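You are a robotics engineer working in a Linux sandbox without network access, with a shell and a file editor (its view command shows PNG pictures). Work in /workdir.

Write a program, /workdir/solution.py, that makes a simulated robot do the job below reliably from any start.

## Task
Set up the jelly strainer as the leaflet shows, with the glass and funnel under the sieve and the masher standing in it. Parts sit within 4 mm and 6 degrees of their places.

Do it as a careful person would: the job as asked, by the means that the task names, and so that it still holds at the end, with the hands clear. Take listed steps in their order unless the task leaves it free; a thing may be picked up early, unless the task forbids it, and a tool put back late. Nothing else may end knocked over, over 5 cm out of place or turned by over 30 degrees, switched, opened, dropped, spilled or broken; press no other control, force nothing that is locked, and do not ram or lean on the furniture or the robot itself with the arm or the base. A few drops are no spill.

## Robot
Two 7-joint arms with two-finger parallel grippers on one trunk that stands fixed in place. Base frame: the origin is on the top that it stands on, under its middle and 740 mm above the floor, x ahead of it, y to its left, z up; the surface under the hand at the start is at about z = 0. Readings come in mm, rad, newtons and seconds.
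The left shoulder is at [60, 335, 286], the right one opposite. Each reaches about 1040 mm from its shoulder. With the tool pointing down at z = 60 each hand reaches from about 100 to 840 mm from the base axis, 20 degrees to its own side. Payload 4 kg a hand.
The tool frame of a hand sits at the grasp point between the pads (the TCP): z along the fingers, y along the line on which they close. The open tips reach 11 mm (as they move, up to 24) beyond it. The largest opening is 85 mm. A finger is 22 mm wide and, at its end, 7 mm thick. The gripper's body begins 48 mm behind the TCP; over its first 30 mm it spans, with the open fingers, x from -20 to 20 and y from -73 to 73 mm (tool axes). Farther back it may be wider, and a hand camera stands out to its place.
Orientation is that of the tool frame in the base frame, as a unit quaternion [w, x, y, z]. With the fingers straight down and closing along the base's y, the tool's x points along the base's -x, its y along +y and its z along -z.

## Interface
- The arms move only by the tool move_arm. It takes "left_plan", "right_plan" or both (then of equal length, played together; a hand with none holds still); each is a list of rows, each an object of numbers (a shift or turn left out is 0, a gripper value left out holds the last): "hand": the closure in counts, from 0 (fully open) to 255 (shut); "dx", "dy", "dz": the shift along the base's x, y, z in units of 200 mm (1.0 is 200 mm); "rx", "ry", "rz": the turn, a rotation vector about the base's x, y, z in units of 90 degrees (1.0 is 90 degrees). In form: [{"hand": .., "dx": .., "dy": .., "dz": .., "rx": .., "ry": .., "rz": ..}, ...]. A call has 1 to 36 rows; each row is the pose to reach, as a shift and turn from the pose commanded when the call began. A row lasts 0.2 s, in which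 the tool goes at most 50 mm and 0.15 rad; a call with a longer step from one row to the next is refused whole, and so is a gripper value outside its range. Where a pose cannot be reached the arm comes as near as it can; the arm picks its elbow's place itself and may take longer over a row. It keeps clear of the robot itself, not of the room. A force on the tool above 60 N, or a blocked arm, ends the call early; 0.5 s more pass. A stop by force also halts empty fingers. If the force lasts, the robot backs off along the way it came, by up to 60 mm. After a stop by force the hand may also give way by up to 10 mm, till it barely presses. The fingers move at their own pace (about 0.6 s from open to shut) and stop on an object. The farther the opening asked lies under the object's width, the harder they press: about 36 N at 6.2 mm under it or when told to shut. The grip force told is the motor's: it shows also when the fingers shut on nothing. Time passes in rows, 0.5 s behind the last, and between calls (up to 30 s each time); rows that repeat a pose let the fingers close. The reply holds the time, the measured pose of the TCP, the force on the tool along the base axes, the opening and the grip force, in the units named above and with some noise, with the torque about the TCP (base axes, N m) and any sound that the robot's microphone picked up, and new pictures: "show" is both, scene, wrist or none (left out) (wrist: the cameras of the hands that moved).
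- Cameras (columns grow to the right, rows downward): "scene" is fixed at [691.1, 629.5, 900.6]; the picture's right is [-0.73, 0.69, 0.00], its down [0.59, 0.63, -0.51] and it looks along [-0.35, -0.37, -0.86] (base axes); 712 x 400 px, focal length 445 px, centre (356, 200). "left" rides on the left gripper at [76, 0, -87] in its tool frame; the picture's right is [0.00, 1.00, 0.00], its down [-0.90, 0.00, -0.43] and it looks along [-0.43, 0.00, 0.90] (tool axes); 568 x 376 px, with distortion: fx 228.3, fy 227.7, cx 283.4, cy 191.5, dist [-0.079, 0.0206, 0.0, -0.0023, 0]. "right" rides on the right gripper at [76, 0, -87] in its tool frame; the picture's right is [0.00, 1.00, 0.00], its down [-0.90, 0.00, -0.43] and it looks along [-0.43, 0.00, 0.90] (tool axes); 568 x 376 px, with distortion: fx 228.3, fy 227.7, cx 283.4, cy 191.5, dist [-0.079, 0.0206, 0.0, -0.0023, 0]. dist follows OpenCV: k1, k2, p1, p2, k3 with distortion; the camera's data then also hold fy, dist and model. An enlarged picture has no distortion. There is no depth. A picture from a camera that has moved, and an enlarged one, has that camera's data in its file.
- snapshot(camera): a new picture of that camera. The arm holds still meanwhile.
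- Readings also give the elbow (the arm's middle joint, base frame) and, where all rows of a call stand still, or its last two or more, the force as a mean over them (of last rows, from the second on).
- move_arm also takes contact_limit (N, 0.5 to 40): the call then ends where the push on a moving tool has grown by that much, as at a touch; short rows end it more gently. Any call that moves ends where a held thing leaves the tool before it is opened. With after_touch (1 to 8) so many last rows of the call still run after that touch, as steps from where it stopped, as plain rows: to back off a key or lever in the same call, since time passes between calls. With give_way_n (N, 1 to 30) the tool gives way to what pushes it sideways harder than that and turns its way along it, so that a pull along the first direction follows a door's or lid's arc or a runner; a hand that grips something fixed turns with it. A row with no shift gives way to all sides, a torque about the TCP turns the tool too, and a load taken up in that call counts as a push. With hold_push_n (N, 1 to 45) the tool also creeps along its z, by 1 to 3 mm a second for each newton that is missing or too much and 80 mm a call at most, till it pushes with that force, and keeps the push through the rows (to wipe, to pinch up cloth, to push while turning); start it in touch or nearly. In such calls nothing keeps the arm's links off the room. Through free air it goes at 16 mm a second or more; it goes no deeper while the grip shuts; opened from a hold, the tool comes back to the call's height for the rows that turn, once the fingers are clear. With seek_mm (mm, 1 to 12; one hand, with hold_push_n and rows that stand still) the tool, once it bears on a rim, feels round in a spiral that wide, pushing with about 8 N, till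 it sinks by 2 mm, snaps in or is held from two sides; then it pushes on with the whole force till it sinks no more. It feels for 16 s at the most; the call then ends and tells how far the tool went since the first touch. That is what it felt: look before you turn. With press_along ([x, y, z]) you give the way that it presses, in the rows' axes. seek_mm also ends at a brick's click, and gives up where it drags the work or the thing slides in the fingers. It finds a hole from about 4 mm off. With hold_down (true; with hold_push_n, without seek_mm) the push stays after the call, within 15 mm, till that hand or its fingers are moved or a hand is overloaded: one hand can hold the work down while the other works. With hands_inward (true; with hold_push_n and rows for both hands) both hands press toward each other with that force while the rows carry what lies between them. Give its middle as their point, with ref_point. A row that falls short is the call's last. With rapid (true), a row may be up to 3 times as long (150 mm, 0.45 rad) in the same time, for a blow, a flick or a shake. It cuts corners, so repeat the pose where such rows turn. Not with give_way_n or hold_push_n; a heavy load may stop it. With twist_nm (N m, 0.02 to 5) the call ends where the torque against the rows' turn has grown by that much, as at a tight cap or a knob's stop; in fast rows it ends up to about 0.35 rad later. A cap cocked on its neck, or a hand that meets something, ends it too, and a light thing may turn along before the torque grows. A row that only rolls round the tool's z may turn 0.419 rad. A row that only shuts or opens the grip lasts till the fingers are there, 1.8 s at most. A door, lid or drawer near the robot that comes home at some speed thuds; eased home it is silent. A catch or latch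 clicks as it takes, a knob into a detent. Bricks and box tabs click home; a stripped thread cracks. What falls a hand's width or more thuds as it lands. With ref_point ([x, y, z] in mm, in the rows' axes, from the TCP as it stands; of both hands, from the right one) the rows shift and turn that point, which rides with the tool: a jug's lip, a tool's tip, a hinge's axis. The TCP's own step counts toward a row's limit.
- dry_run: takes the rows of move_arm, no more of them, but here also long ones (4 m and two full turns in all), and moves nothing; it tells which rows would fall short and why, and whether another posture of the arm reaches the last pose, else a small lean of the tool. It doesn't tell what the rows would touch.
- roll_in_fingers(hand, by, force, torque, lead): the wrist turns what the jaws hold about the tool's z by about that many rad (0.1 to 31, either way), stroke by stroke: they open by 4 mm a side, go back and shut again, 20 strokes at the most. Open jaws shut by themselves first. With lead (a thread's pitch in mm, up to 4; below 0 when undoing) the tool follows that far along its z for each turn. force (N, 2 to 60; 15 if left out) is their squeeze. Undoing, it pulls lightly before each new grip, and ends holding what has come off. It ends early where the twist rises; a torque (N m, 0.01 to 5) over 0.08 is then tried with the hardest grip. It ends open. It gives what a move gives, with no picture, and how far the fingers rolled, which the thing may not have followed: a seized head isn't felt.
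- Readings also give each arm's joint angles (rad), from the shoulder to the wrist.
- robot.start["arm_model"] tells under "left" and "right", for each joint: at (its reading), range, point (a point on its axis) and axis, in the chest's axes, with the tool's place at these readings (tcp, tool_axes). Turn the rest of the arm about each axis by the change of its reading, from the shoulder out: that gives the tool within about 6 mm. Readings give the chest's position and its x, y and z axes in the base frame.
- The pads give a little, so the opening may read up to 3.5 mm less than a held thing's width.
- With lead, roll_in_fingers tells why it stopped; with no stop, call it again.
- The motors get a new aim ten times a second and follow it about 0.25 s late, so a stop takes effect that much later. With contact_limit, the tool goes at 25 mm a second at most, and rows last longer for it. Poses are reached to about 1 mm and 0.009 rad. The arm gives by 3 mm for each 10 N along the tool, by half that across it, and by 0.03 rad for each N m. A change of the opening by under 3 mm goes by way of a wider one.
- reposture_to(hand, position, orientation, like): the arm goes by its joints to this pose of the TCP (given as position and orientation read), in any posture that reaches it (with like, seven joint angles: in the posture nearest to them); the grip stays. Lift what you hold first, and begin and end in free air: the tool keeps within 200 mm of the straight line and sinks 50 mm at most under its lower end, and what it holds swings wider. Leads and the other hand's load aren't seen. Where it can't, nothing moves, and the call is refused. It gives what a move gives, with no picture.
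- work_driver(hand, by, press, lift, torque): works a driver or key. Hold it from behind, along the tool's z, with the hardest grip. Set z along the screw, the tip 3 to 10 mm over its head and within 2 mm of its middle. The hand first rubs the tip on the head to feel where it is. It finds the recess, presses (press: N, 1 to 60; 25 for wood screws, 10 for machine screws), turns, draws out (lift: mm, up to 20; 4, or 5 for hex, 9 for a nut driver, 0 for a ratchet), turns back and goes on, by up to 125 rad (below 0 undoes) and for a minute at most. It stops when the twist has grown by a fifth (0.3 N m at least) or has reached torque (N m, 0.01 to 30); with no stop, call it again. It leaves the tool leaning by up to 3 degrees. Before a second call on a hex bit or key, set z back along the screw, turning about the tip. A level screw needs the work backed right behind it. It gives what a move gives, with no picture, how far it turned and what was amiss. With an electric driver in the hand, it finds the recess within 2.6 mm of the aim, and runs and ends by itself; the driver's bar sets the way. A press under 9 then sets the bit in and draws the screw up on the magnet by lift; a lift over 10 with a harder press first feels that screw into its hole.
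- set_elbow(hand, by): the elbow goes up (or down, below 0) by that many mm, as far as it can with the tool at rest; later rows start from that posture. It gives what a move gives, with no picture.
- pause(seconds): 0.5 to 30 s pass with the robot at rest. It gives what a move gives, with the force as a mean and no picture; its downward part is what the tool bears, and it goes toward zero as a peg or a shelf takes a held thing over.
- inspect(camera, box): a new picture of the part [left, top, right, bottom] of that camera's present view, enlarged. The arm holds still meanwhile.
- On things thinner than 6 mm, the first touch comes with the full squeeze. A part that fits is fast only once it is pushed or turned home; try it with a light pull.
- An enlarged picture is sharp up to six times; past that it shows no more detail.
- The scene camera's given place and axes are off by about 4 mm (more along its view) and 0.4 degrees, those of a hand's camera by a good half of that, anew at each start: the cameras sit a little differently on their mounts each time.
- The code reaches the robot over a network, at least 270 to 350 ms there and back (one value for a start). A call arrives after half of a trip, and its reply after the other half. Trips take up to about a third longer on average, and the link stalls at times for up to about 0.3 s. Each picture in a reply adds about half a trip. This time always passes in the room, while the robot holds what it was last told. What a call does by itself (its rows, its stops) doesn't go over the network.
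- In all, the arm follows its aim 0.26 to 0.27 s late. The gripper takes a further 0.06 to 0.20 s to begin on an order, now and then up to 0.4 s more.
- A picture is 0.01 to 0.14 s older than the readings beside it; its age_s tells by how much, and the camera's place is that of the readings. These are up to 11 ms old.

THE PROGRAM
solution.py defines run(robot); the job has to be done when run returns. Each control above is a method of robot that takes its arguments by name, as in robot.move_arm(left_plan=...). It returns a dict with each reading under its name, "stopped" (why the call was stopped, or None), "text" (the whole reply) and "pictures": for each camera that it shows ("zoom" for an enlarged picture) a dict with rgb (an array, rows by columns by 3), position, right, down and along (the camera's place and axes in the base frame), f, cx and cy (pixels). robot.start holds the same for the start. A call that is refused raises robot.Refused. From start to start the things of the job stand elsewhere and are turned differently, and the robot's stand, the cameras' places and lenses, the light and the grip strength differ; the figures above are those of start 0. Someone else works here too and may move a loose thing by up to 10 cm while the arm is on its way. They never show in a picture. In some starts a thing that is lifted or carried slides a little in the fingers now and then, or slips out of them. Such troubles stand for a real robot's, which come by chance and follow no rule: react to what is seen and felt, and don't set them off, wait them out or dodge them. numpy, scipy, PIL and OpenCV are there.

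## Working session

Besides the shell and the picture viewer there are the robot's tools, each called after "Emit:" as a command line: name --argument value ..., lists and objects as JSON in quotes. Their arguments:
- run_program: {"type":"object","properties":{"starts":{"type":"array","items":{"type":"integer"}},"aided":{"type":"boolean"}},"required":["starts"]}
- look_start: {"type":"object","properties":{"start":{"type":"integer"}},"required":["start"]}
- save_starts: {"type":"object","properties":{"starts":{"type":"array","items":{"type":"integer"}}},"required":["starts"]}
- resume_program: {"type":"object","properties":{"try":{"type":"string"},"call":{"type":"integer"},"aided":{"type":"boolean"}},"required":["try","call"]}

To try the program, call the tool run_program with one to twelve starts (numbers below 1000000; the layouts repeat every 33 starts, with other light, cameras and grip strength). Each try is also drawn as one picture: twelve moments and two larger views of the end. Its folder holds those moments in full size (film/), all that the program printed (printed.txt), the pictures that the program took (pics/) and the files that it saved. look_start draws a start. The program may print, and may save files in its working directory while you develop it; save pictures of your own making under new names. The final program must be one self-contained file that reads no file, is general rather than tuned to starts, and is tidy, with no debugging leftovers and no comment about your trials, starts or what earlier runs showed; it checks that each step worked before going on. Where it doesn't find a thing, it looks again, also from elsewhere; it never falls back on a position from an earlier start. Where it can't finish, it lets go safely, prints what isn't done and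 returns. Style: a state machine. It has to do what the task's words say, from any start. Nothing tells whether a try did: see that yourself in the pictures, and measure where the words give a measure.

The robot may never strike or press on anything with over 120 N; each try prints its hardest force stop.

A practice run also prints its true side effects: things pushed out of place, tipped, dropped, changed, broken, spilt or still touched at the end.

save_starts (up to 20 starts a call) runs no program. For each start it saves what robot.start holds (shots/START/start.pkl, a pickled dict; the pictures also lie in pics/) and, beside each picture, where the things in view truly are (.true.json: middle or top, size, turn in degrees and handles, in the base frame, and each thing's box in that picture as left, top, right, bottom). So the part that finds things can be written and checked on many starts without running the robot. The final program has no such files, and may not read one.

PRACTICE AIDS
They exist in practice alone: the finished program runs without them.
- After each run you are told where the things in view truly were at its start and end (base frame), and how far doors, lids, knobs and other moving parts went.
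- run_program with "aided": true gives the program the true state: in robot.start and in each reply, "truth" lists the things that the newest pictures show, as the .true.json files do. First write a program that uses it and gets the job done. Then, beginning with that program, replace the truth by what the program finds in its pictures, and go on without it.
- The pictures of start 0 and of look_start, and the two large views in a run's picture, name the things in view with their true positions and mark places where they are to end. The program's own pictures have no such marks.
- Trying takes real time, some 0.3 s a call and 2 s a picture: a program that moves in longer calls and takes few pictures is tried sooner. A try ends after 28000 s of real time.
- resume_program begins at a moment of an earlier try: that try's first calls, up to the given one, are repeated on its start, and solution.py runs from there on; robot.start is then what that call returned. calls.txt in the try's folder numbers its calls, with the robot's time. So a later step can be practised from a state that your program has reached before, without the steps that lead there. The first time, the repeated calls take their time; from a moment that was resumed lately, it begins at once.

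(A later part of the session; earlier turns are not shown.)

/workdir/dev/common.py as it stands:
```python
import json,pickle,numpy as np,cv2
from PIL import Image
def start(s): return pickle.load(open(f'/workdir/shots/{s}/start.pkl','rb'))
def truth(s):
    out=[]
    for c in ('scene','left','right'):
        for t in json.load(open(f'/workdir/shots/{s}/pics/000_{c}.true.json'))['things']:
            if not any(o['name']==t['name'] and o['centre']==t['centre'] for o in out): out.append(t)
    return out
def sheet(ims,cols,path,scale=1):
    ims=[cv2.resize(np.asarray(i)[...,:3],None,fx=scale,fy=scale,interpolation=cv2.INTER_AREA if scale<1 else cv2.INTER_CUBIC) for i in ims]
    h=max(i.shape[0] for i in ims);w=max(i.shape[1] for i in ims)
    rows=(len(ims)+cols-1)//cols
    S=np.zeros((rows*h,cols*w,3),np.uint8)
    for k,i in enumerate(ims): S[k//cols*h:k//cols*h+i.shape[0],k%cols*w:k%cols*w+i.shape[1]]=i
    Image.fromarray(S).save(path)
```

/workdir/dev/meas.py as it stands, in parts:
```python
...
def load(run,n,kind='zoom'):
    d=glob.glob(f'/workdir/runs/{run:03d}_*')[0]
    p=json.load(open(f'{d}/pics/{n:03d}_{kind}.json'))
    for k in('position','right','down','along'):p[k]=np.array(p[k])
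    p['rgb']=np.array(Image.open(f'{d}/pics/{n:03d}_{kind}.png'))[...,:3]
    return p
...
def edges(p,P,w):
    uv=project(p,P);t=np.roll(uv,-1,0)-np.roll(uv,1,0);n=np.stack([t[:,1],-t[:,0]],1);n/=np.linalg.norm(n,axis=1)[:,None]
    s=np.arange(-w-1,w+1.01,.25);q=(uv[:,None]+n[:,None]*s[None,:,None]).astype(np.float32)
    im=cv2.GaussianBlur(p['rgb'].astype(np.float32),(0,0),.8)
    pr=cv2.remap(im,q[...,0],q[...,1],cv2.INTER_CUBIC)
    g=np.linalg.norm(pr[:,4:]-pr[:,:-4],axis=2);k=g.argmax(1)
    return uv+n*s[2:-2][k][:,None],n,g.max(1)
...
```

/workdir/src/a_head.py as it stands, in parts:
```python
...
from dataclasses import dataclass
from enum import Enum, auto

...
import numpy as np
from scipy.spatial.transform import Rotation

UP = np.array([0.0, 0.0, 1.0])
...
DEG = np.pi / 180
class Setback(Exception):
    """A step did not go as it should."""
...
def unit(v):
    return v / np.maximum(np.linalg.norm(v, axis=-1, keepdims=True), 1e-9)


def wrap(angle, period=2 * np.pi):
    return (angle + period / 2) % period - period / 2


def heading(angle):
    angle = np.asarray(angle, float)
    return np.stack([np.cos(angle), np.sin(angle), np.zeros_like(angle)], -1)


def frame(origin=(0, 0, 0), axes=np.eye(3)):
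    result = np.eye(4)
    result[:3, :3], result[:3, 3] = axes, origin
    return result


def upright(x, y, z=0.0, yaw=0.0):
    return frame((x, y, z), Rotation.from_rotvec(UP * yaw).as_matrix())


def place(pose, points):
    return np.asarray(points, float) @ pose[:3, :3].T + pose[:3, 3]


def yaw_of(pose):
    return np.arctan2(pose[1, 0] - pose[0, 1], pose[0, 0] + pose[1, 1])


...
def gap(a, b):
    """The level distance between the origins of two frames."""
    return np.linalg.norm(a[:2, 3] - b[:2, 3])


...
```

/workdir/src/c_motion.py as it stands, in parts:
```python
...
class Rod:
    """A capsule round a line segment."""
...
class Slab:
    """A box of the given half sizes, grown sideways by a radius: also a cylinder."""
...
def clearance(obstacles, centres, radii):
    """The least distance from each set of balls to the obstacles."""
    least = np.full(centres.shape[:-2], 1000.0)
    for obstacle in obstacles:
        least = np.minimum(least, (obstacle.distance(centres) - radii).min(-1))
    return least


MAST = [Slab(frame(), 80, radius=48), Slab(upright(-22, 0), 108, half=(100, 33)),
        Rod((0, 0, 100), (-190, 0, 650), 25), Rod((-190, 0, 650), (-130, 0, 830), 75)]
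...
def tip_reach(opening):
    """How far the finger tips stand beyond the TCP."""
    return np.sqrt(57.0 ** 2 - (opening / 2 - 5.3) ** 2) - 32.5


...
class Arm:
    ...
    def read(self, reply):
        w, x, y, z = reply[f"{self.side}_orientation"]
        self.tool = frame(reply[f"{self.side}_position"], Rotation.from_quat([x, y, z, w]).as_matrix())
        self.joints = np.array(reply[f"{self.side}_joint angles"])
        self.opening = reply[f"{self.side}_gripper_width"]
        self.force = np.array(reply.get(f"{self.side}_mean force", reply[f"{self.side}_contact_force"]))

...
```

View /workdir/v/a.png

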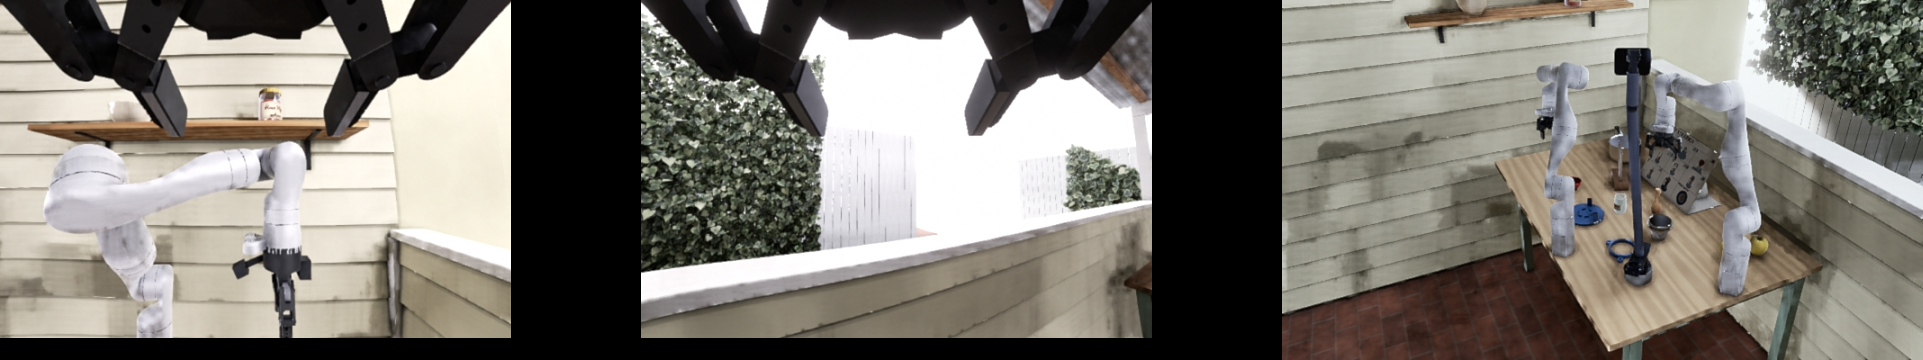

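```bash
cd /workdir/src; cat > b_view.py <<'E'

# ---------------------------------------------------------------- pictures

def camera_frame(picture):
    axes = np.stack([picture["right"], picture["down"], picture["along"]], 1)
    return frame(picture["position"], Rotation.from_matrix(axes).as_matrix())


def table_grid(xs, ys):
    return np.stack(np.meshgrid(xs, ys, [0.0], indexing="ij"), -1)[:, :, 0]


def corners(xs, ys, zs):
    return np.array([(x, y, z) for x in xs for y in ys for z in zs], float)


def gripper_hulls(opening):
    """Convex pieces, in the tool frame, that cover what a hand's camera sees of its gripper."""
    tip, half = tip_reach(opening), opening / 2
    knuckle = corners((-14, 15), (half, half + 27), (tip - 60, tip - 36))
    finger = [corners((-11.3, 11.3), (half - 0.3, half + 7.8), (tip - 38, tip + 0.5)),
              np.r_[corners((-8, 8), (half + 10,), (tip - 3,)),
                    corners((-9, 9), (half + 5, half + 17), (tip - 38,))],
              np.r_[knuckle, corners((-20, 20), (half / 4 + 4, 70), (-78, -62))]]
    palm = corners((-20, 38), (-42, 42), (-86, -70))
    return finger + [piece * (1, -1, 1) for piece in finger] + [palm]


class View:
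    """A picture with the frame of its camera and, from a hand, that of the tool."""

    def __init__(self, picture, camera, tool=None, opening=None):
        self.picture, self.camera, self.tool, self.opening = picture, camera, tool, opening

    def project(self, points):
        local = (np.asarray(points, float) - self.camera[:3, 3]) @ self.camera[:3, :3]
        depth = np.maximum(local[..., 2], 1.0)
        x, y = np.clip(local[..., 0] / depth, -3, 3), np.clip(local[..., 1] / depth, -3, 3)
        lens = self.picture
        if "dist" in lens:
            k1, k2, p1, p2, k3 = lens["dist"]
            r2 = x * x + y * y
            gain = 1 + r2 * (k1 + r2 * (k2 + r2 * k3))
            x, y = (x * gain + 2 * p1 * x * y + p2 * (r2 + 2 * x * x),
                    y * gain + 2 * p2 * x * y + p1 * (r2 + 2 * y * y))
        return np.stack([lens["cx"] + lens["f"] * x, lens["cy"] + lens.get("fy", lens["f"]) * y], -1)

    @cached_property
    def unhidden(self):
        """1 where the picture shows the room, 0 at its border and on the camera's own gripper."""
        mask = np.zeros(self.picture["rgb"].shape[:2], np.float32)
        mask[3:-3, 3:-3] = 1
        for hull in gripper_hulls(self.opening) if self.opening is not None else []:
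            pixels = self.project(place(self.tool, hull)).round().astype(np.int32)
            cv2.fillConvexPoly(mask, cv2.convexHull(pixels), 0)
        return cv2.erode(mask, np.ones((5, 5), np.uint8))

    @cached_property
    def colour(self):
        """Logarithmic redness, blueness and brightness: light and colour cast only shift them."""
        smooth = cv2.GaussianBlur(self.picture["rgb"].astype(np.float32), (0, 0), 0.7)
        red, green, blue = np.log(smooth + 12).transpose(2, 0, 1)
        return np.dstack([red - green, blue - green, (red + green + blue) / 3])

    @staticmethod
    def sample(image, pixels):
        """The image's values at a two-dimensional array of pixels."""
        pixels = np.clip(pixels, -9, 9999).astype(np.float32)
        return cv2.remap(image, pixels[..., 0], pixels[..., 1], cv2.INTER_LINEAR,
                         borderMode=cv2.BORDER_REPLICATE)

    def table_colour(self):
        """The commonest colour of the table top in front of the robot."""
        pixels = self.project(table_grid(np.arange(60, 560, 8), np.arange(-320, 520, 8)))
        colours = self.sample(self.colour, pixels)[self.sample(self.unhidden, pixels) > 0.5]
        likeness = np.linalg.norm(colours[::20, None, :2] - colours[::4, :2], axis=-1) < 0.04
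        return np.median(colours[::4][likeness[likeness.sum(1).argmax()]], axis=0)

E
sed -i 's/^from enum import Enum, auto/from enum import Enum, auto\nfrom functools import cached_property/' a_head.py
cat > ../dev/build.sh <<'E'
cd /workdir/src; cat [a-y]_*.py > ../dev/sol.py
E
sh ../dev/build.sh; cd ../dev; cat > w1.py <<'E'
from common import *
from sol import *
np.set_printoptions(precision=2,suppress=True,linewidth=150)
xs,ys=np.arange(120,560,5),np.arange(-1000,1001,5);G=table_grid(xs,ys);ims=[]
for s in range(33):
    d=start(s);best=np.full(G.shape[:2],-9.);o=[]
    for h in('left','right'):
        p=d['pictures'][h];w,x,y,z=d[h+'_orientation']
        v=View(p,camera_frame(p),frame(d[h+'_position'],Rotation.from_quat([x,y,z,w]).as_matrix()),85)
        c=v.table_colour();o.append(c);px=v.project(G);col=v.sample(v.colour,px)-c
        warm=col[...,0]
        best=np.maximum(best,np.where(v.sample(v.unhidden,px)>.5,warm,-9))
    if s<8:print(s,*o)
    im=cv2.applyColorMap(np.clip((best+.2)*255/.3,0,255).astype(np.uint8),cv2.COLORMAP_JET)[...,::-1].copy();im[best<-5]=0;im[0]=255;ims.append(im)
ims.append(cv2.resize((p['rgb']*(.5+.5*v.unhidden[...,None])+60*(1-v.unhidden[...,None])*[1,0,0]).astype(np.uint8)[200:],(284,88)))
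sheet(ims,4,'../v/a.png')
E
python3 w1.py
```

```text
0 [ 0.1  -0.15  5.09] [ 0.11 -0.12  5.1 ]
1 [ 0.14 -0.19  4.83] [ 0.12 -0.16  4.93]
2 [ 0.12 -0.15  4.95] [ 0.15 -0.18  4.87]
3 [ 0.14 -0.2   5.  ] [ 0.13 -0.17  5.16]
4 [ 0.14 -0.19  4.85] [ 0.07 -0.15  4.9 ]
5 [ 0.1  -0.14  5.02] [ 0.12 -0.16  4.98]
6 [ 0.13 -0.15  5.19] [ 0.09 -0.15  5.15]
7 [ 0.14 -0.2   5.12] [ 0.16 -0.21  4.96]
```

View /workdir/v/a.png

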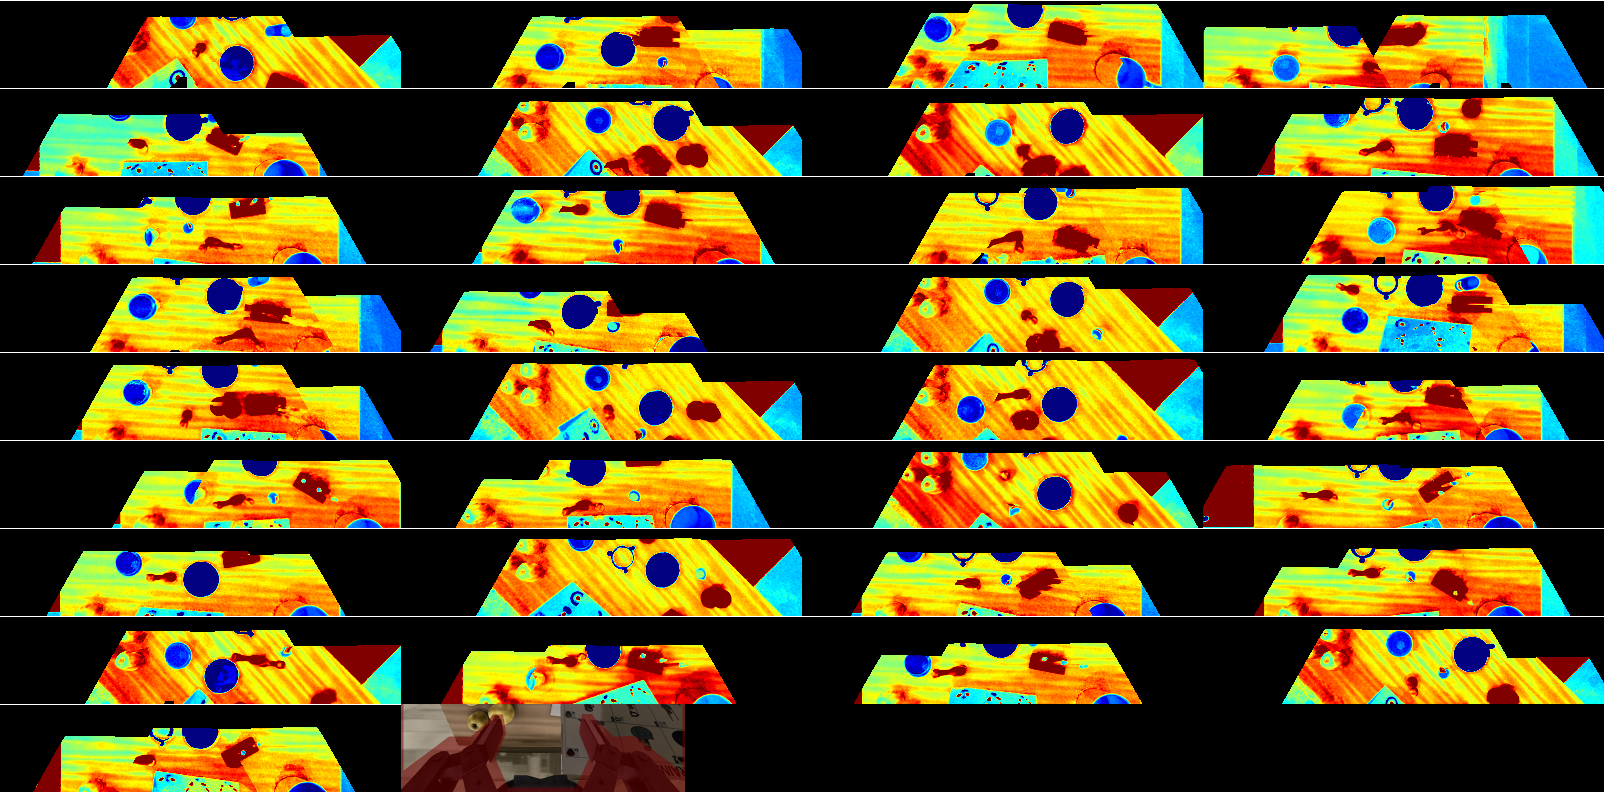

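```bash
cd /workdir/src; cat > d_shapes.py <<'E'

# ---------------------------------------------------------------- shapes

class Lathe:
    """A round solid. Its profile of (radius, height) runs outward, up and back inward."""

    def __init__(self, profile, at=(0, 0, 0)):
        self.at = np.array(at, float)
        self.r, self.z = np.array(profile, float).T
        self.dr, self.dz = np.diff(self.r), np.diff(self.z)
        self.dz[self.dz == 0] = 1e-3

    def outline(self, eye, spacing):
        """Points on the contours and sharp rims that face the eye, with their directions."""
        eye = eye - self.at
        far, bearing = np.hypot(*eye[:2]) + 1e-6, np.arctan2(eye[1], eye[0])
        limit = self.r[:-1] * self.dz + self.dr * (eye[2] - self.z[:-1])
        sharp = abs(wrap(np.diff(np.arctan2(self.dz, self.dr)))) > 42 * DEG
        points, directions = [np.zeros((0, 3))], [np.zeros((0, 3))]
        for i in range(1, len(self.dr)):
            count = int(np.clip(2 * np.pi * self.r[i] / spacing, 12, 72))
            angles = np.linspace(0, 2 * np.pi, count, endpoint=False)
            lower, upper = (self.dz[j] * far * np.cos(angles) > limit[j] for j in (i - 1, i))
            angles = bearing + angles[lower | upper if sharp[i - 1] else lower != upper]
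            points.append(self.r[i] * heading(angles) + self.z[i] * UP)
            directions.append(heading(angles + np.pi / 2))
        for i in np.flatnonzero(abs(limit) < abs(self.dz) * far):
            for angle in bearing + np.array([-1, 1]) * np.arccos(limit[i] / (self.dz[i] * far)):
                start = self.r[i] * heading(angle) + self.z[i] * UP
                line = along_line(start, self.dr[i] * heading(angle) + self.dz[i] * UP, eye, spacing)
                points.append(line[0])
                directions.append(line[1])
        return np.concatenate(points) + self.at, np.concatenate(directions)

    def hides(self, points, eye):
        start, ray = (points - self.at)[..., None], unit(eye - points)[..., None]
        level, climb = self.r[:-1] * self.dz + self.dr * (start[:, 2] - self.z[:-1]), self.dr * ray[:, 2]
        a = self.dz ** 2 * (ray[:, :2] ** 2).sum(1) - climb ** 2 + 1e-12
        b = self.dz ** 2 * (ray[:, :2] * start[:, :2]).sum(1) - climb * level
        c = self.dz ** 2 * (start[:, :2] ** 2).sum(1) - level ** 2
        root = np.sqrt(np.maximum(b * b - a * c, 0))
        distance = np.array([root - b, -root - b]) / a
        share = (start[:, 2] + distance * ray[:, 2] - self.z[:-1]) / self.dz
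        crossed = (root > 1e-3 * self.dz ** 2) & (distance > 1) & (share > 0) & (share < 1)
        return crossed.any((0, 2))


class Brick:
    """A box between two corners."""

    def __init__(self, low, high):
        self.bounds = np.sort(np.array([low, high], float), axis=0)

    def outline(self, eye, spacing):
        facing, lines = np.array([eye < self.bounds[0], eye > self.bounds[1]]), []
        for along, a, b in ((0, 1, 2), (1, 2, 0), (2, 0, 1)):
            for i, j in ((0, 0), (0, 1), (1, 0), (1, 1)):
                if facing[i, a] or facing[j, b]:
                    start = self.bounds[0].copy()
                    start[[a, b]] = self.bounds[i, a], self.bounds[j, b]
                    span = np.eye(3)[along] * (self.bounds[1] - self.bounds[0])
                    lines.append(along_line(start, span, eye, spacing))
        return tuple(np.concatenate(column) for column in zip(*lines))

    def hides(self, points, eye):
        distances = (self.bounds[:, None] - points) / (unit(eye - points) + 1e-12)
        return np.maximum(distances.min(0).max(1), 0) + 1 < distances.max(0).min(1)


def along_line(start, span, eye, spacing):
    count = int(np.clip(np.linalg.norm(np.cross(span, unit(eye - start - span / 2))) / spacing + 0.5, 0, 30))
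    return start + (np.arange(count)[:, None] + 0.5) / max(count, 1) * span, np.tile(unit(span), (count, 1))


def ring(radius, height, count=12):
    return radius * heading(np.arange(count) * 2 * np.pi / count) + height * UP


@dataclass(frozen=True, eq=False)
class Kind:
    """What one kind of thing looks like."""
    name: str
    pieces: list        # its solids
    radius: float
    height: float
    tint: str           # its colour, as a key of TINTS
    body: np.ndarray    # points that show that colour
    around: np.ndarray  # points that do not
    period: float = 0   # the turn after which it looks the same; 0 if it is round

    def hull(self, margin=0.0):
        return np.r_[ring(self.radius + margin, 0), ring(self.radius + margin, self.height)]


TRIPOD = ring(70, 0, 3)
BLOCK_HOLES = np.array([(-50, 0, 8), (0, 0, 8), (50, 0, 8)], float)
FOOT_PLATE, SOCKET_TOP, LEG_SHOULDER = 10.0, 47.0, 177.0
FUNNEL_LEDGE, SIEVE_FLANGE, SIEVE_FLOOR = 12.0, 69.0, 3.5

FOOT = Kind(
    "foot",
    [Lathe([(0, 0), (86, 0), (86, FOOT_PLATE), (0, FOOT_PLATE)])]
    + [Lathe([(11.6, 10), (11.6, SOCKET_TOP), (6.1, SOCKET_TOP), (6.1, 10)], at) for at in TRIPOD],
    86, 47, "blue", np.r_[ring(20, 10, 6), ring(50, 10), ring(76, 10)], ring(105, 0), 120 * DEG)
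HOOP = Kind(
    "hoop",
    [Lathe([(48, 0), (52.5, 0), (56.1, 16), (49.2, 16), (45.5, 0), (48, 0)])]
    + [Lathe([(11, 0), (11, 10), (4.6, 10), (4.6, 0)], at) for at in TRIPOD],
    81, 16, "blue", ring(52.5, 15, 24), np.r_[ring(25, 0), ring(95, 0, 6)], 120 * DEG)
FUNNEL = Kind(
    "funnel",
    [Lathe([(18, 0), (21, 0), (21, 12), (27, 12), (40, 35), (40, 46), (37, 46), (37, 36), (25, 14),
            (17.9, 12.7), (18, 0)])],
    40, 46, "red", np.r_[ring(33, 46), ring(22, 46, 6)], ring(70, 25))
GLASS = Kind(
    "glass",
    [Lathe([(0, 0), (26, 0), (28, 3), (28, 65), (26, 71), (26, 78), (23, 78), (23, 70), (25, 64), (25, 4)])],
    28, 78, "white", np.r_[ring(19, 15, 6), ring(20, 42, 6), ring(21, 72, 8)], ring(62, 39))
SIEVE = Kind(
    "sieve",
    [Lathe([(0, 0), (25, 0), (44, 52), (48, 69), (55, 69), (55, 72), (48, 72), (48, 84), (45, 84), (45, 69),
            (41.5, 52), (22.3, 3.5), (0, 3.5)])],
    55, 84, "grey", np.r_[ring(39, 84), ring(20, 84, 6)], ring(85, 50))
MASHER = Kind(
    "masher",
    [Lathe([(0, 0), (21, 0), (24, 18), (21.5, 39), (11, 58), (11, 99), (15, 107), (15, 116), (9, 122),
            (0, 122)])],
    24, 122, "beech", np.r_[ring(16, 22, 8), ring(5, 60, 3), ring(5, 85, 3), ring(8, 110, 3)], ring(50, 10))
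LEG = Kind(
    "leg",
    [Lathe([(0, 0), (4.6, 0), (5.9, 1.5), (5.9, LEG_SHOULDER), (3.8, LEG_SHOULDER), (3.8, 190), (1.5, 197),
            (0, 197)])],
    6, 197, "white", np.linspace((0, 0, 5), (0, 0, 175), 18), ring(20, 90))
BLOCK = Kind(
    "leg block", [Brick((-80, -35, 0), (80, 35, 38))],
    88, 38, "brown", corners((-70, -35, 0, 35, 70), (-25, 0, 25), (38,)),
    np.r_[corners((-60, 0, 60), (-62, 62), (19,)), corners((-105, 105), (-15, 15), (19,))], np.pi)
QUINCE = Kind("quince", [], 48, 92, "yellow", np.r_[ring(24, 42), ring(8, 60, 3)], ring(75, 42))

E
cat > e_fit.py <<'E'

# ---------------------------------------------------------------- fitting shapes to pictures

EDGE_CHANNELS = np.array([1.5, 1.5, 1.0], np.float32)
SCATTER = np.r_[np.zeros((1, 6)), np.random.default_rng(0).uniform(-1.8, 1.8, (1500, 6))]


def nudged(pose, pivot, change):
    """The pose shifted along and turned about the axes of the pivot frame."""
    move = frame(change[:3], Rotation.from_rotvec(change[3:]).as_matrix())
    return pivot @ move @ np.linalg.inv(pivot) @ pose


def visible_outline(view, pieces, pose, others, step=4.0):
    """The outline's points in sight, about step pixels apart, and their directions."""
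    eye = view.camera[:3, 3]
    local_eye = place(np.linalg.inv(pose), eye)
    spacing = step * np.linalg.norm(local_eye) / view.picture["f"]
    points, directions = (np.concatenate(column) for column in
                          zip(*(piece.outline(local_eye, spacing) for piece in pieces)))
    points, directions = place(pose, points), directions @ pose[:3, :3].T
    seen = view.sample(view.unhidden, view.project(points)[None])[0] > 0.5
    for solids, where in [(pieces, pose)] + list(others):
        inverse = np.linalg.inv(where)
        for solid in solids:
            seen &= ~solid.hides(place(inverse, points), place(inverse, eye))
    return points[seen], directions[seen]


def edges_across(view, points, directions, pivot, reach):
    """For each outline point: how it moves across itself with the pose, and the edges on that line."""
    pixels = view.project(points)
    normals = unit(view.project(points + 0.1 * directions) - pixels)[:, ::-1] * (1, -1)
    axes = pivot[:3, :3].T
    motions = np.concatenate([np.broadcast_to(axes[:, None], (3,) + points.shape),
                              np.cross(axes[:, None], points - pivot[:3, 3])])
    slopes = ((view.project(points + 1e-3 * motions) - pixels) * normals).sum(-1).T / 1e-3
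    line = pixels[:, None] + np.arange(-reach - 2, reach + 3)[:, None] * normals[:, None]
    colours = view.sample(view.colour, line) * EDGE_CHANNELS
    contrast = np.linalg.norm(colours[:, 2:] - colours[:, :-2], axis=-1)
    before, here, after = contrast[:, :-2], contrast[:, 1:-1], contrast[:, 2:]
    peak = (here > before) & (here >= after) & (view.sample(view.unhidden, line)[:, 2:-2] > 0.5)
    nearby = cv2.dilate(here, np.ones((1, 9), np.uint8))
    strength = peak * here ** 2 / (here ** 2 + 0.06 ** 2) * np.sqrt(here / (nearby + 1e-9))
    offsets = np.arange(-reach, reach + 1) + peak * 0.5 * (after - before) / (2 * here - before - after + 1e-9)
    return slopes, strength, offsets


@dataclass
class Fit:
    pose: np.ndarray
    match: float = 0.0  # the share of the outline in sight that lies on edges
    points: int = 0


def fit_outline(views, pieces, guess, spread, pivot=None, others=()):
    """The pose near the guess at which the outline lies best on the pictures' edges.

    The spread tells how far off the guess may be, along and about the axes of the pivot.
    """
    pivot, spread = guess if pivot is None else pivot, np.array(spread, float)
    change = np.zeros(6)

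    def measure(reach):
        pose, found = nudged(guess, pivot, change * spread), []
        moved_pivot = pivot @ frame((change * spread)[:3])
        for view in views:
            points, directions = visible_outline(view, pieces, pose, others)
            if len(points) >= 8:
                found.append(edges_across(view, points, directions, moved_pivot, reach))
        if not found:
            raise Setback("nothing of it is in sight")
        slopes, strength, offsets = (np.concatenate(column) for column in zip(*found))
        return slopes * spread, strength, offsets

    try:
        for scale in (1, 0.4, 0.15):
            reach = 60
            slopes, strength, _ = measure(reach)
            shifts = scale * SCATTER @ slopes.T
            blur = max(0.8, shifts.std() * (0.08 if np.count_nonzero(spread) < 4 else 0.16))
            field = grey_dilation(np.log(strength + 1e-4), mode="nearest",
                                  structure=-0.5 * (np.arange(-8, 9)[None] / blur) ** 2)
            columns = np.clip(shifts.round().astype(int) + reach, 0, 2 * reach)
            trials = change + scale * SCATTER
            scores = np.exp(field)[np.arange(len(slopes)), columns].mean(1) - 0.006 * (trials ** 2).sum(1)
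            change = trials[scores.argmax()]
        for width in (2.0, 1.4, 1.0, 1.0):
            slopes, strength, offsets = measure(6)
            weights = strength * np.exp(-0.5 * (offsets / width) ** 2)
            best = np.arange(len(slopes)), weights.argmax(1)
            weighted = slopes.T * weights[best] / 4
            change = change + np.linalg.solve(weighted @ slopes + np.eye(6), weighted @ offsets[best] - change)
    except Setback:
        return Fit(guess)
    return Fit(nudged(guess, pivot, change * spread), float(weights[best].mean()), len(slopes))

E
sed -i 's/^from scipy.spatial/from scipy.ndimage import grey_dilation\nfrom scipy.spatial/' a_head.py
sh ../dev/build.sh; cd ../dev; cat > tools.py <<'E'
from common import *
from sol import *
import glob,time
np.set_printoptions(precision=2,suppress=True,linewidth=170)
def pic(run,n,kind='zoom'):
    d=glob.glob(f'/workdir/runs/{run:03d}_*')[0] if isinstance(run,int) else run
    p=json.load(open(f'{d}/pics/{n:03d}_{kind}.json'))
    p['rgb']=np.array(Image.open(f'{d}/pics/{n:03d}_{kind}.png'))[...,:3]
    return p
def toolof(d,h):
    w,x,y,z=d[h+'_orientation'];return frame(d[h+'_position'],Rotation.from_quat([x,y,z,w]).as_matrix())
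def startviews(s):
    d=start(s);return [View(d['pictures'][h],camera_frame(d['pictures'][h]),toolof(d,h),85) for h in('left','right')]
NAMES={'strainer foot':FOOT,'sieve hoop':HOOP,'jam funnel':FUNNEL,'jelly glass':GLASS,'cone sieve':SIEVE,'wooden masher':MASHER,'leg block':BLOCK,'strainer leg':LEG,'windfall quince':QUINCE}
def truepose(t):
    k=NAMES.get(t['name']);c=np.array(t['centre']);y=t['yaw']*DEG
    if k is HOOP: c=c-12.3*heading(y+np.pi/2)
    if k in(HOOP,FOOT): y+=np.pi/2
    return upright(c[0],c[1],max(0,t['foot_top_z'][0]),y)
def overlay(v,items,sc=1,im=None):
    im=cv2.resize(v.picture['rgb'],None,fx=sc,fy=sc,interpolation=cv2.INTER_CUBIC) if im is None else im
    for pieces,pose,col in items:
        for u in v.project(visible_outline(v,pieces,pose,())[0]): cv2.circle(im,tuple(int(round((a+.5)*sc-.5)) for a in u),1 if sc>1.2 else 0,col,-1)
    return im
E
cat > f1.py <<'E'
from tools import *
import collections
S=collections.defaultdict(list)
for s in range(33):
    for v in startviews(s):
        c=v.table_colour()
        for t in truth(s):
            k=NAMES.get(t['name'])
            if k is None: continue
            px=v.project(place(truepose(t),k.body))[None]
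            if v.sample(v.unhidden,px).min()>.5:S[k.name].append(v.sample(v.colour,px)[0]-c)
        px=v.project(table_grid(np.arange(100,500,20),np.arange(-300,400,20)));S['table'].append((v.sample(v.colour,px)-c)[v.sample(v.unhidden,px)>.5])
for k,v in S.items():
    a=np.concatenate(v);print(k,len(v),*[np.percentile(a[:,i],[10,25,50,75,90]) for i in range(3)])
# finger pad geometry with the calibrated camera of run 4
cam=np.load('cam4r.npy');C=frame(cam[:3],Rotation.from_rotvec(cam[3:]).as_matrix())
d=start(7);M=np.linalg.inv(toolof(d,'right'))@camera_frame(d['pictures']['right'])
p=pic(4,29);v=View(p,M@C)
pads=[Brick((-11,s*42.5,-26.5),(11,s*50,11)) for s in(-1,1)]
im=overlay(v,[(pads,np.eye(4),(0,255,0))],4)
Image.fromarray(np.concatenate([im[850:1480,330:760],im[850:1480,1560:1990]],1)).save('../v/a.png')
E
python3 f1.py
```

```text
foot 20 [-0.73 -0.66 -0.6  -0.5  -0.24] [0.36 0.6  0.66 0.69 0.72] [-0.86 -0.67 -0.55 -0.39  0.06]
leg 74 [-0.06 -0.01  0.07  0.15  0.21] [-0.14 -0.07 -0.    0.08  0.16] [-1.14 -0.85 -0.53 -0.32 -0.14]
leg block 34 [0.05 0.1  0.13 0.15 0.17] [-0.08 -0.05 -0.02  0.03  0.07] [-0.89 -0.7  -0.55 -0.39 -0.26]
table 66 [-0.25 -0.03 -0.01  0.02  0.05] [-0.04 -0.01  0.01  0.04  0.39] [-0.7  -0.38 -0.05  0.08  0.17]
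masher 43 [0.02 0.06 0.1  0.15 0.18] [-0.17 -0.13 -0.08 -0.04 -0.01] [-0.73 -0.52 -0.23  0.02  0.17]
glass 31 [-0.17 -0.16 -0.14 -0.12 -0.08] [0.1  0.16 0.19 0.21 0.23] [-0.03  0.07  0.19  0.31  0.41]
sieve 22 [-0.18 -0.17 -0.16 -0.14 -0.12] [0.23 0.25 0.28 0.29 0.31] [-1.13 -0.84 -0.59 -0.41 -0.3 ]
funnel 19 [0.27 0.63 1.02 1.27 1.4 ] [0.05 0.09 0.14 0.19 0.24] [-1.99 -1.8  -1.56 -1.22 -0.82]
quince 40 [-0.05 -0.04 -0.01  0.03  0.06] [-0.64 -0.59 -0.46 -0.35 -0.27] [-0.68 -0.48 -0.22  0.01  0.12]
hoop 2 [-0.6  -0.54 -0.26 -0.22 -0.16] [0.26 0.32 0.39 0.6  0.64] [-0.91 -0.64 -0.5  -0.28 -0.01]
```

View /workdir/v/a.png

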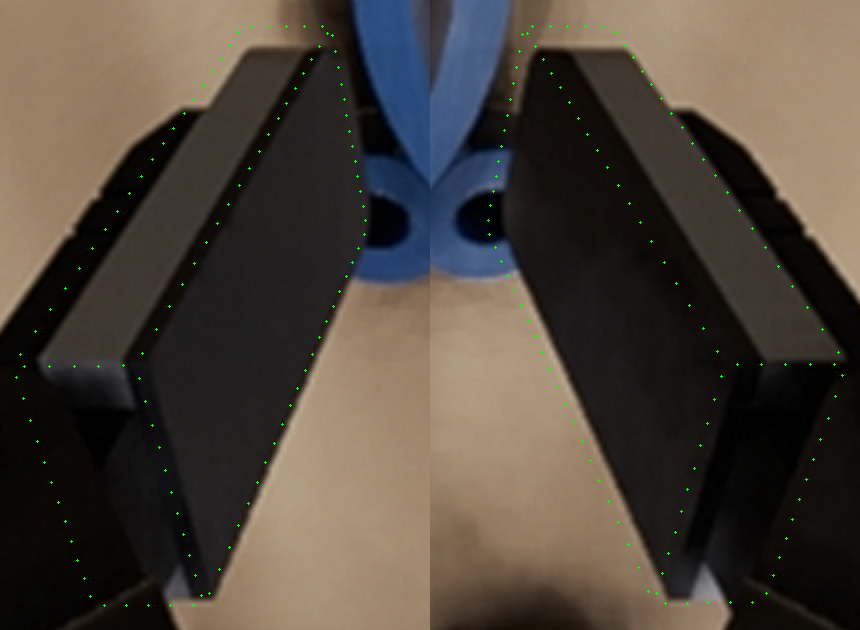

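```bash
cd /workdir/src; python3 - <<'E'
s=open('d_shapes.py').read()
s=s.replace('''def along_line(''','''class Wires:
    """Straight edges, each given by its two ends."""

    def __init__(self, ends):
        self.ends = np.array(ends, float)

    def outline(self, eye, spacing):
        lines = [along_line(start, end - start, eye, spacing / 2) for start, end in self.ends]
        return tuple(np.concatenate(column) for column in zip(*lines))

    def hides(self, points, eye):
        return np.zeros(len(points), bool)


def along_line(''')
open('d_shapes.py','w').write(s)
E
sh ../dev/build.sh; cd ../dev; cat > f2.py <<'E'
from tools import *
cam=np.load('cam4r.npy');C=frame(cam[:3],Rotation.from_rotvec(cam[3:]).as_matrix())
d=start(7);M=np.linalg.inv(toolof(d,'right'))@camera_frame(d['pictures']['right']);print(M[:3,3])
E=np.array([[(-6,42.5,11),(6,42.5,11)],[(-11,42.5,-24),(-11,42.5,5)],[(10.3,43.2,8.4),(10.3,48.5,8.4)],[(11,49.2,-24),(11,49.2,6)],[(11,44,-26.2),(11,48.5,-26.2)]])
def W(E): return [Wires(np.r_[E,E*(1,-1,1)])]
def test(v,tag):
    f=fit_outline([v],W(E),np.eye(4),[2.5,2.5,2.5,0,0,0]);o=[]
    for e in np.r_[E,E*(1,-1,1)]:
        P,D=visible_outline(v,[Wires([e])],f.pose,())
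        if len(P)<2:o.append(np.nan);continue
        sl,st,of=edges_across(v,P,D,np.eye(4),5);k=st.argmax(1);o.append(np.median(of[np.arange(len(k)),k]))
    print(tag,f.pose[:3,3],round(f.match,2),f.points,np.array(o))
for n in (29,32,37,19,24): test(View(pic(4,n),M@C),n)
for s in (0,2,3):
    d=start(s)
    for k,h,p,tool,op in pickle.load(open(f'../runs/007_start{s}/views.pkl','rb')):
        if k=='fingers':
            M=np.linalg.inv(toolof(d,h))@camera_frame(d['pictures'][h]);test(View(p,M),(s,h))
E
python3 f2.py
```

```text
[ 75.9   0.5 -87.2]
29 [ 0.58  0.83 -0.6 ] 0.83 176 [-0.1  -0.37 -0.16  0.19 -0.49 -1.27  0.58 -0.08  0.01  3.92]
32 [ 0.5   0.85 -0.47] 0.88 117 [-0.34 -0.69  0.72  0.19   nan -0.    0.45 -0.47  0.1    nan]
37 [ 2.47  2.21 -3.45] 0.61 135 [ 0.66 -0.68  0.3  -0.5    nan  0.46  2.13 -0.6  -0.31   nan]
19 [ 2.53  2.21 -3.56] 0.6 148 [-1.18 -2.08  0.27  0.02  1.23  0.48  1.94 -0.51 -0.21 -0.06]
24 [ 0.53  0.8  -0.56] 0.91 146 [-0.24 -0.54 -0.04  0.11 -0.07  0.07  0.55 -0.38 -0.02 -0.29]
(0, 'right') [-1.39 -0.79  4.14] 0.81 162 [ 0.05 -0.29 -1.24  0.7    nan -0.44  0.69  0.25 -0.95   nan]
(0, 'right') [-1.32 -0.9   4.1 ] 0.86 162 [ 0.4  -0.38  0.75  0.08   nan  0.27  0.01  0.48 -1.69   nan]
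(0, 'left') [-0.83 -2.49  0.43] 0.72 154 [ 0.94 -1.15  0.6   0.25   nan  0.29 -0.12  0.84 -2.02   nan]
(0, 'left') [-0.7  -2.42  0.32] 0.85 154 [ 0.15 -0.51  0.45  0.98   nan  0.39 -0.05 -0.09 -0.97   nan]
(2, 'right') [-3.13 -0.98  3.32] 0.76 163 [ 0.6  -0.78  2.5   0.24   nan  0.11  0.05  0.74 -0.64   nan]
(2, 'right') [-3.03 -0.98  3.27] 0.76 163 [ 0.42 -0.78  1.57  0.46   nan  0.99  0.07  0.42 -0.63   nan]
(2, 'left') [-1.7   0.24  1.21] 0.52 156 [ 0.22 -0.09  0.06  0.22   nan  0.35  0.29 -0.91 -0.57   nan]
(2, 'left') [-1.68  0.21  0.9 ] 0.5 156 [ 0.09 -0.3   0.02  0.24   nan -0.85  0.35  0.29 -0.66   nan]
(3, 'left') [-2.41  2.1   4.61] 0.83 164 [ 1.89 -0.13  1.06  0.78   nan -0.1   0.32  0.13 -0.43   nan]
(3, 'left') [-2.43  2.11  4.57] 0.9 164 [-0.1  -0.13  0.89  0.48   nan -0.09  0.38  0.12 -0.33   nan]
(3, 'right') [-0.04  0.49 -0.79] 0.49 153 [-1.18 -0.11 -1.32  1.05   nan  1.77  0.07  2.12 -0.11   nan]
(3, 'right') [-0.03  0.5  -2.7 ] 0.46 150 [-0.08 -0.11  3.35  0.67   nan -0.89  0.16 -0.4  -0.09   nan]
```

```bash
cd /workdir/src; python3 - <<'E'
s=open('b_view.py').read()
s=s.replace('''    @cached_property
    def colour(self):
        """Logarithmic redness, blueness and brightness: light and colour cast only shift them."""
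        smooth = cv2.GaussianBlur(self.picture["rgb"].astype(np.float32), (0, 0), 0.7)
        red, green, blue = np.log(smooth + 12).transpose(2, 0, 1)
''','''    @cached_property
    def smooth(self):
        return cv2.GaussianBlur(self.picture["rgb"].astype(np.float32), (0, 0), 0.7) + 12

    @cached_property
    def colour(self):
        """Logarithmic redness, blueness and brightness: light and colour cast only shift them."""
        red, green, blue = np.log(self.smooth).transpose(2, 0, 1)
''')
s=s.replace('''    def table_colour(self):
        """The commonest colour of the table top in front of the robot."""
        pixels = self.project(table_grid(np.arange(60, 560, 8), np.arange(-320, 520, 8)))
''','''    @cached_property
    def table_colour(self):
        """The commonest colour of the table top in front of the robot."""
        pixels = self.project(table_grid(np.arange(0, 560, 8), np.arange(-400, 560, 8)))
''')
open('b_view.py','w').write(s)
s=open('e_fit.py').read()
s=s.replace('EDGE_CHANNELS = np.array([1.5, 1.5, 1.0], np.float32)','EDGE_CHANNELS = np.array([[1.5, -1.5, 0], [0, -1.5, 1.5], [1 / 3, 1 / 3, 1 / 3]], np.float32)')
s=s.replace('''    colours = view.sample(view.colour, line) * EDGE_CHANNELS
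''','''    colours = view.sample(view.smooth, line) @ EDGE_CHANNELS.T
''')
s=s.replace('''    strength = peak * here ** 2 / (here ** 2 + 0.06 ** 2) *''','''    faint = 0.06 * colours[:, 2:-2, 2] + 1
    strength = peak * here ** 2 / (here ** 2 + faint ** 2) *''')
open('e_fit.py','w').write(s)
s=open('d_shapes.py').read()
s=s.replace('''QUINCE = Kind(''','''SHEET = np.array([(-210, -95, 3), (210, -95, 3), (210, 52, 264), (-210, 52, 264)], float)
LEAFLET = Kind(
    "leaflet", [Wires(np.stack([SHEET, np.roll(SHEET, 1, axis=0)], 1))],
    230, 265, "paper", np.linspace(np.linspace((-190, -86, 20), (190, -86, 20), 7),
                                   np.linspace((-190, 38, 240), (190, 38, 240), 7), 4).reshape(-1, 3),
    np.r_[corners((-180, -90, 0, 90, 180), (-120,), (0,)), corners((-240, 240), (-100, -60), (0,))], 2 * np.pi)
QUINCE = Kind(''')
open('d_shapes.py','w').write(s)
E
cat > f_find.py <<'E'

# ---------------------------------------------------------------- finding things on the table

# Lower and upper bounds of redness, blueness and brightness, counted from the table's own.
TINTS = {
    "blue": ((-9, 0.33, -9), (-0.24, 9, 9)),
    "red": ((0.45, -9, -9), (9, 9, 9)),
    "white": ((-0.3, 0.07, -0.2), (-0.06, 0.33, 9)),
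    "grey": ((-0.27, 0.16, -1.5), (-0.08, 0.4, 0.2)),
    "beech": ((0.03, -0.26, -9), (0.28, -0.025, 9)),
    "brown": ((0.055, -0.12, -9), (0.3, 0.12, -0.1)),
    "paper": ((-0.17, 0.0, -9), (-0.035, 0.22, 0.1)),
    "yellow": ((-0.2, -9, -9), (0.15, -0.27, 9)),
}
CELL = 5.0
TABLE = table_grid(np.arange(-220, 900, CELL), np.arange(-900, 900, CELL))


def tinted(colours, tint):
    low, high = np.array(TINTS[tint], np.float32)
    inside = np.minimum(colours - low, high - colours) / np.array([0.04, 0.04, 0.2], np.float32)
    return np.clip(inside + 0.5, 0, 1).prod(-1)


class Survey:
    """What a set of wide views tells about where things stand."""

    def __init__(self, views):
        self.views, self.layers = views, {}

    def layer(self, tint, height):
        """For each place at this height: the share of the views that show the tint there."""
        if (tint, height) not in self.layers:
            votes, voters = 0.0, 0.2
            for view in self.views:
                pixels = view.project(TABLE + height * UP)
                seen = view.sample(view.unhidden, pixels)
                votes = votes + seen * view.sample(tinted(view.colour - view.table_colour, tint), pixels)
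                voters = voters + seen
            self.layers[tint, height] = votes / voters
        return self.layers[tint, height]

    def share(self, tint, points):
        return np.mean([np.roll(self.layer(tint, 20 * round(z / 20)), (-round(x / CELL), -round(y / CELL)), (0, 1))
                        for x, y, z in points], axis=0)

    def candidates(self, kind, taken, count):
        """The places, outside the taken ones, where the colours look most like this kind."""
        yaws = np.arange(0, kind.period, 7.5 * DEG) if kind.period >= np.pi else [0.0]
        turned = [upright(0, 0, 0, yaw) for yaw in yaws]
        scores = np.array([self.share(kind.tint, place(turn, kind.body))
                           - self.share(kind.tint, place(turn, kind.around)) for turn in turned])
        best = scores.max(0)
        best[clearance(taken, TABLE[:, :, None] + 5 * UP, 0) < min(kind.radius, 30) - 10] = 0
        for _ in range(count):
            cell = np.unravel_index(best.argmax(), best.shape)
            if best[cell] < 0.15:
                break
            yield upright(*TABLE[cell], yaws[scores[:, cell[0], cell[1]].argmax()]), best[cell]
            best[np.linalg.norm(TABLE - TABLE[cell], axis=-1) < 60] = 0

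    def confirm(self, kind, guess):
        """The mean of the outline's fits in the views that show the place best."""
        def merit(view):
            seen = view.sample(view.unhidden, view.project(place(guess, kind.body))[None]).mean()
            return seen ** 2 / np.linalg.norm(view.camera[:3, 3] - guess[:3, 3])

        spread = (6 + kind.radius / 25,) * 2 + (0, 0, 0, 0.1 if kind.period >= np.pi else kind.period / 3.4)
        fits = [fit_outline([view], kind.pieces, guess, spread) for view in sorted(self.views, key=merit)[-3:]]
        fits = sorted((fit for fit in fits if fit.points), key=lambda fit: fit.match * np.sqrt(fit.points))
        if not fits:
            return Fit(guess)
        match = np.average([fit.match for fit in fits], weights=[fit.points for fit in fits])
        return Fit(fits[-1].pose, match, fits[-1].points)

    def find(self, kind, taken):
        """The likely poses of this kind, the likeliest first."""
        rated = [(colour, self.confirm(kind, guess)) for guess, colour in self.candidates(kind, taken, 4)]
        rated.sort(key=lambda pair: -pair[0] * pair[1].match ** 2)
        return rated

E
sh ../dev/build.sh; cd ../dev; sed -i "s/'windfall quince':QUINCE/'windfall quince':QUINCE,'leaflet':LEAFLET/" tools.py; cat > f3.py <<'E'
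from tools import *
import sys
def test(s,V):
    S=Survey(V);T={NAMES[t['name']]:truepose(t) for t in truth(s) if t['name'] in NAMES}
    taken=MAST[:1]+[Rod((60,y,0),(60,y,99),50) for y in(330,-330)];o=[]
    for k in(FOOT,HOOP,FUNNEL,BLOCK,SIEVE,GLASS,MASHER,LEAFLET):
        if k not in T: continue
        vis=max(v.sample(v.unhidden,v.project(place(T[k],k.body))[None]).mean() for v in V)
        if vis>.8:
            r=S.find(k,taken)
            o.append(f"{k.name[-4:]} "+('none' if not r else f"{'!!!' if gap(r[0][1].pose,T[k])>15 else ''}{gap(r[0][1].pose,T[k]):.0f}"+(f"/{abs(wrap(yaw_of(r[0][1].pose)-yaw_of(T[k]),k.period))/DEG:.0f}" if k.period else '')+' '+','.join(f"{c*100:.0f}:{f.match*100:.0f}" for c,f in r[:2])))
        if k is not LEAFLET: taken.append(Slab(T[k],k.height,radius=k.radius) if k is not BLOCK else Slab(T[k],38,(80,35)))
    print(s,'|'.join(o))
for s in (0,2,3):
    t=time.time();test(s,startviews(s)+[View(p,camera_frame(p),tool,op) for k,h,p,tool,op in pickle.load(open(f'../runs/007_start{s}/views.pkl','rb')) if k=='wide']);print(time.time()-t)
for s in range(4,16): test(s,startviews(s))
E
python3 f3.py
```

```text
0 foot 3/0 84:61,39:25|hoop 3/58 55:43,20:19|nnel 4 69:57|lock 7/1 73:56,62:30|ieve 2 92:61,50:20|lass 4 87:57,40:32|sher 0 71:48,54:31|flet !!!79/0 56:45,53:26
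6.910218000411987
2 foot 1/0 86:69,35:22|hoop 3/0 58:59,18:22|nnel 3 78:61|lock 1/1 67:60,75:40|ieve 4 81:58,52:22|lass 3 78:60,43:15|sher 5 59:53,43:29|flet 2/0 70:74,61:44
6.880994558334351
3 foot 1/0 91:75,36:21|hoop 5/0 83:69,20:32|nnel 3 88:59|ieve 2 85:62,53:27|sher !!!261 55:26,41:25|flet 2/0 55:77,50:53
4.914082288742065
4 foot 3/0 76:74,40:25|lock 11/0 78:54,49:34|sher 2 71:58,48:34
5 foot 4/0 80:70,33:27|nnel 2 85:63,44:35|lock 4/0 71:70,40:34|ieve 3 83:73,37:30|lass 2 76:64,45:33|sher 4 57:61,50:29
6 foot 1/0 84:68,31:22|nnel 3 72:58,19:23|ieve 1 83:63,48:28|lass 4 68:73,31:36|sher 2 77:56,55:23
7 foot 1/0 82:75,33:28|nnel 2 83:61,37:35|lock 1/0 60:67,44:45|lass 0 69:56,49:19|sher 4 72:71,57:28
8 lock 8/0 82:62,67:40|ieve 4 80:62,41:25|lass 7 89:56,43:26|sher 12 72:67,64:27
9 lock 3/1 72:75,52:47|ieve 2 76:58,51:26|lass 3 91:56,47:25|sher 2 79:61,45:28
10 foot 1/15 90:45,36:30|lock 2/0 72:63,44:25|ieve 1 76:68,75:31|sher 1 76:60,48:39
11 lock 8/19 53:33,40:37|ieve 2 79:59,69:23|lass 2 86:54,44:31|sher !!!250 55:34,48:30
12 foot 1/0 85:76,29:26|lock 0/0 69:79,39:43|ieve 2 76:61,61:27|sher 3 62:70,34:34
13 foot 3/1 86:74,50:33|lass 2 71:63,46:18|sher 2 66:63,40:30
14 foot 3/0 90:67,33:20|nnel 3 69:61,28:47|ieve 1 83:68,41:31|lass 2 74:60,26:23|sher 2 74:61,53:29
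15 foot 4/0 83:68,35:31|lock 7/0 79:63,59:29|ieve 4 82:57,51:28|lass 7 74:53,62:32|sher 6 74:63,50:34|flet 5/0 78:68,63:46
```

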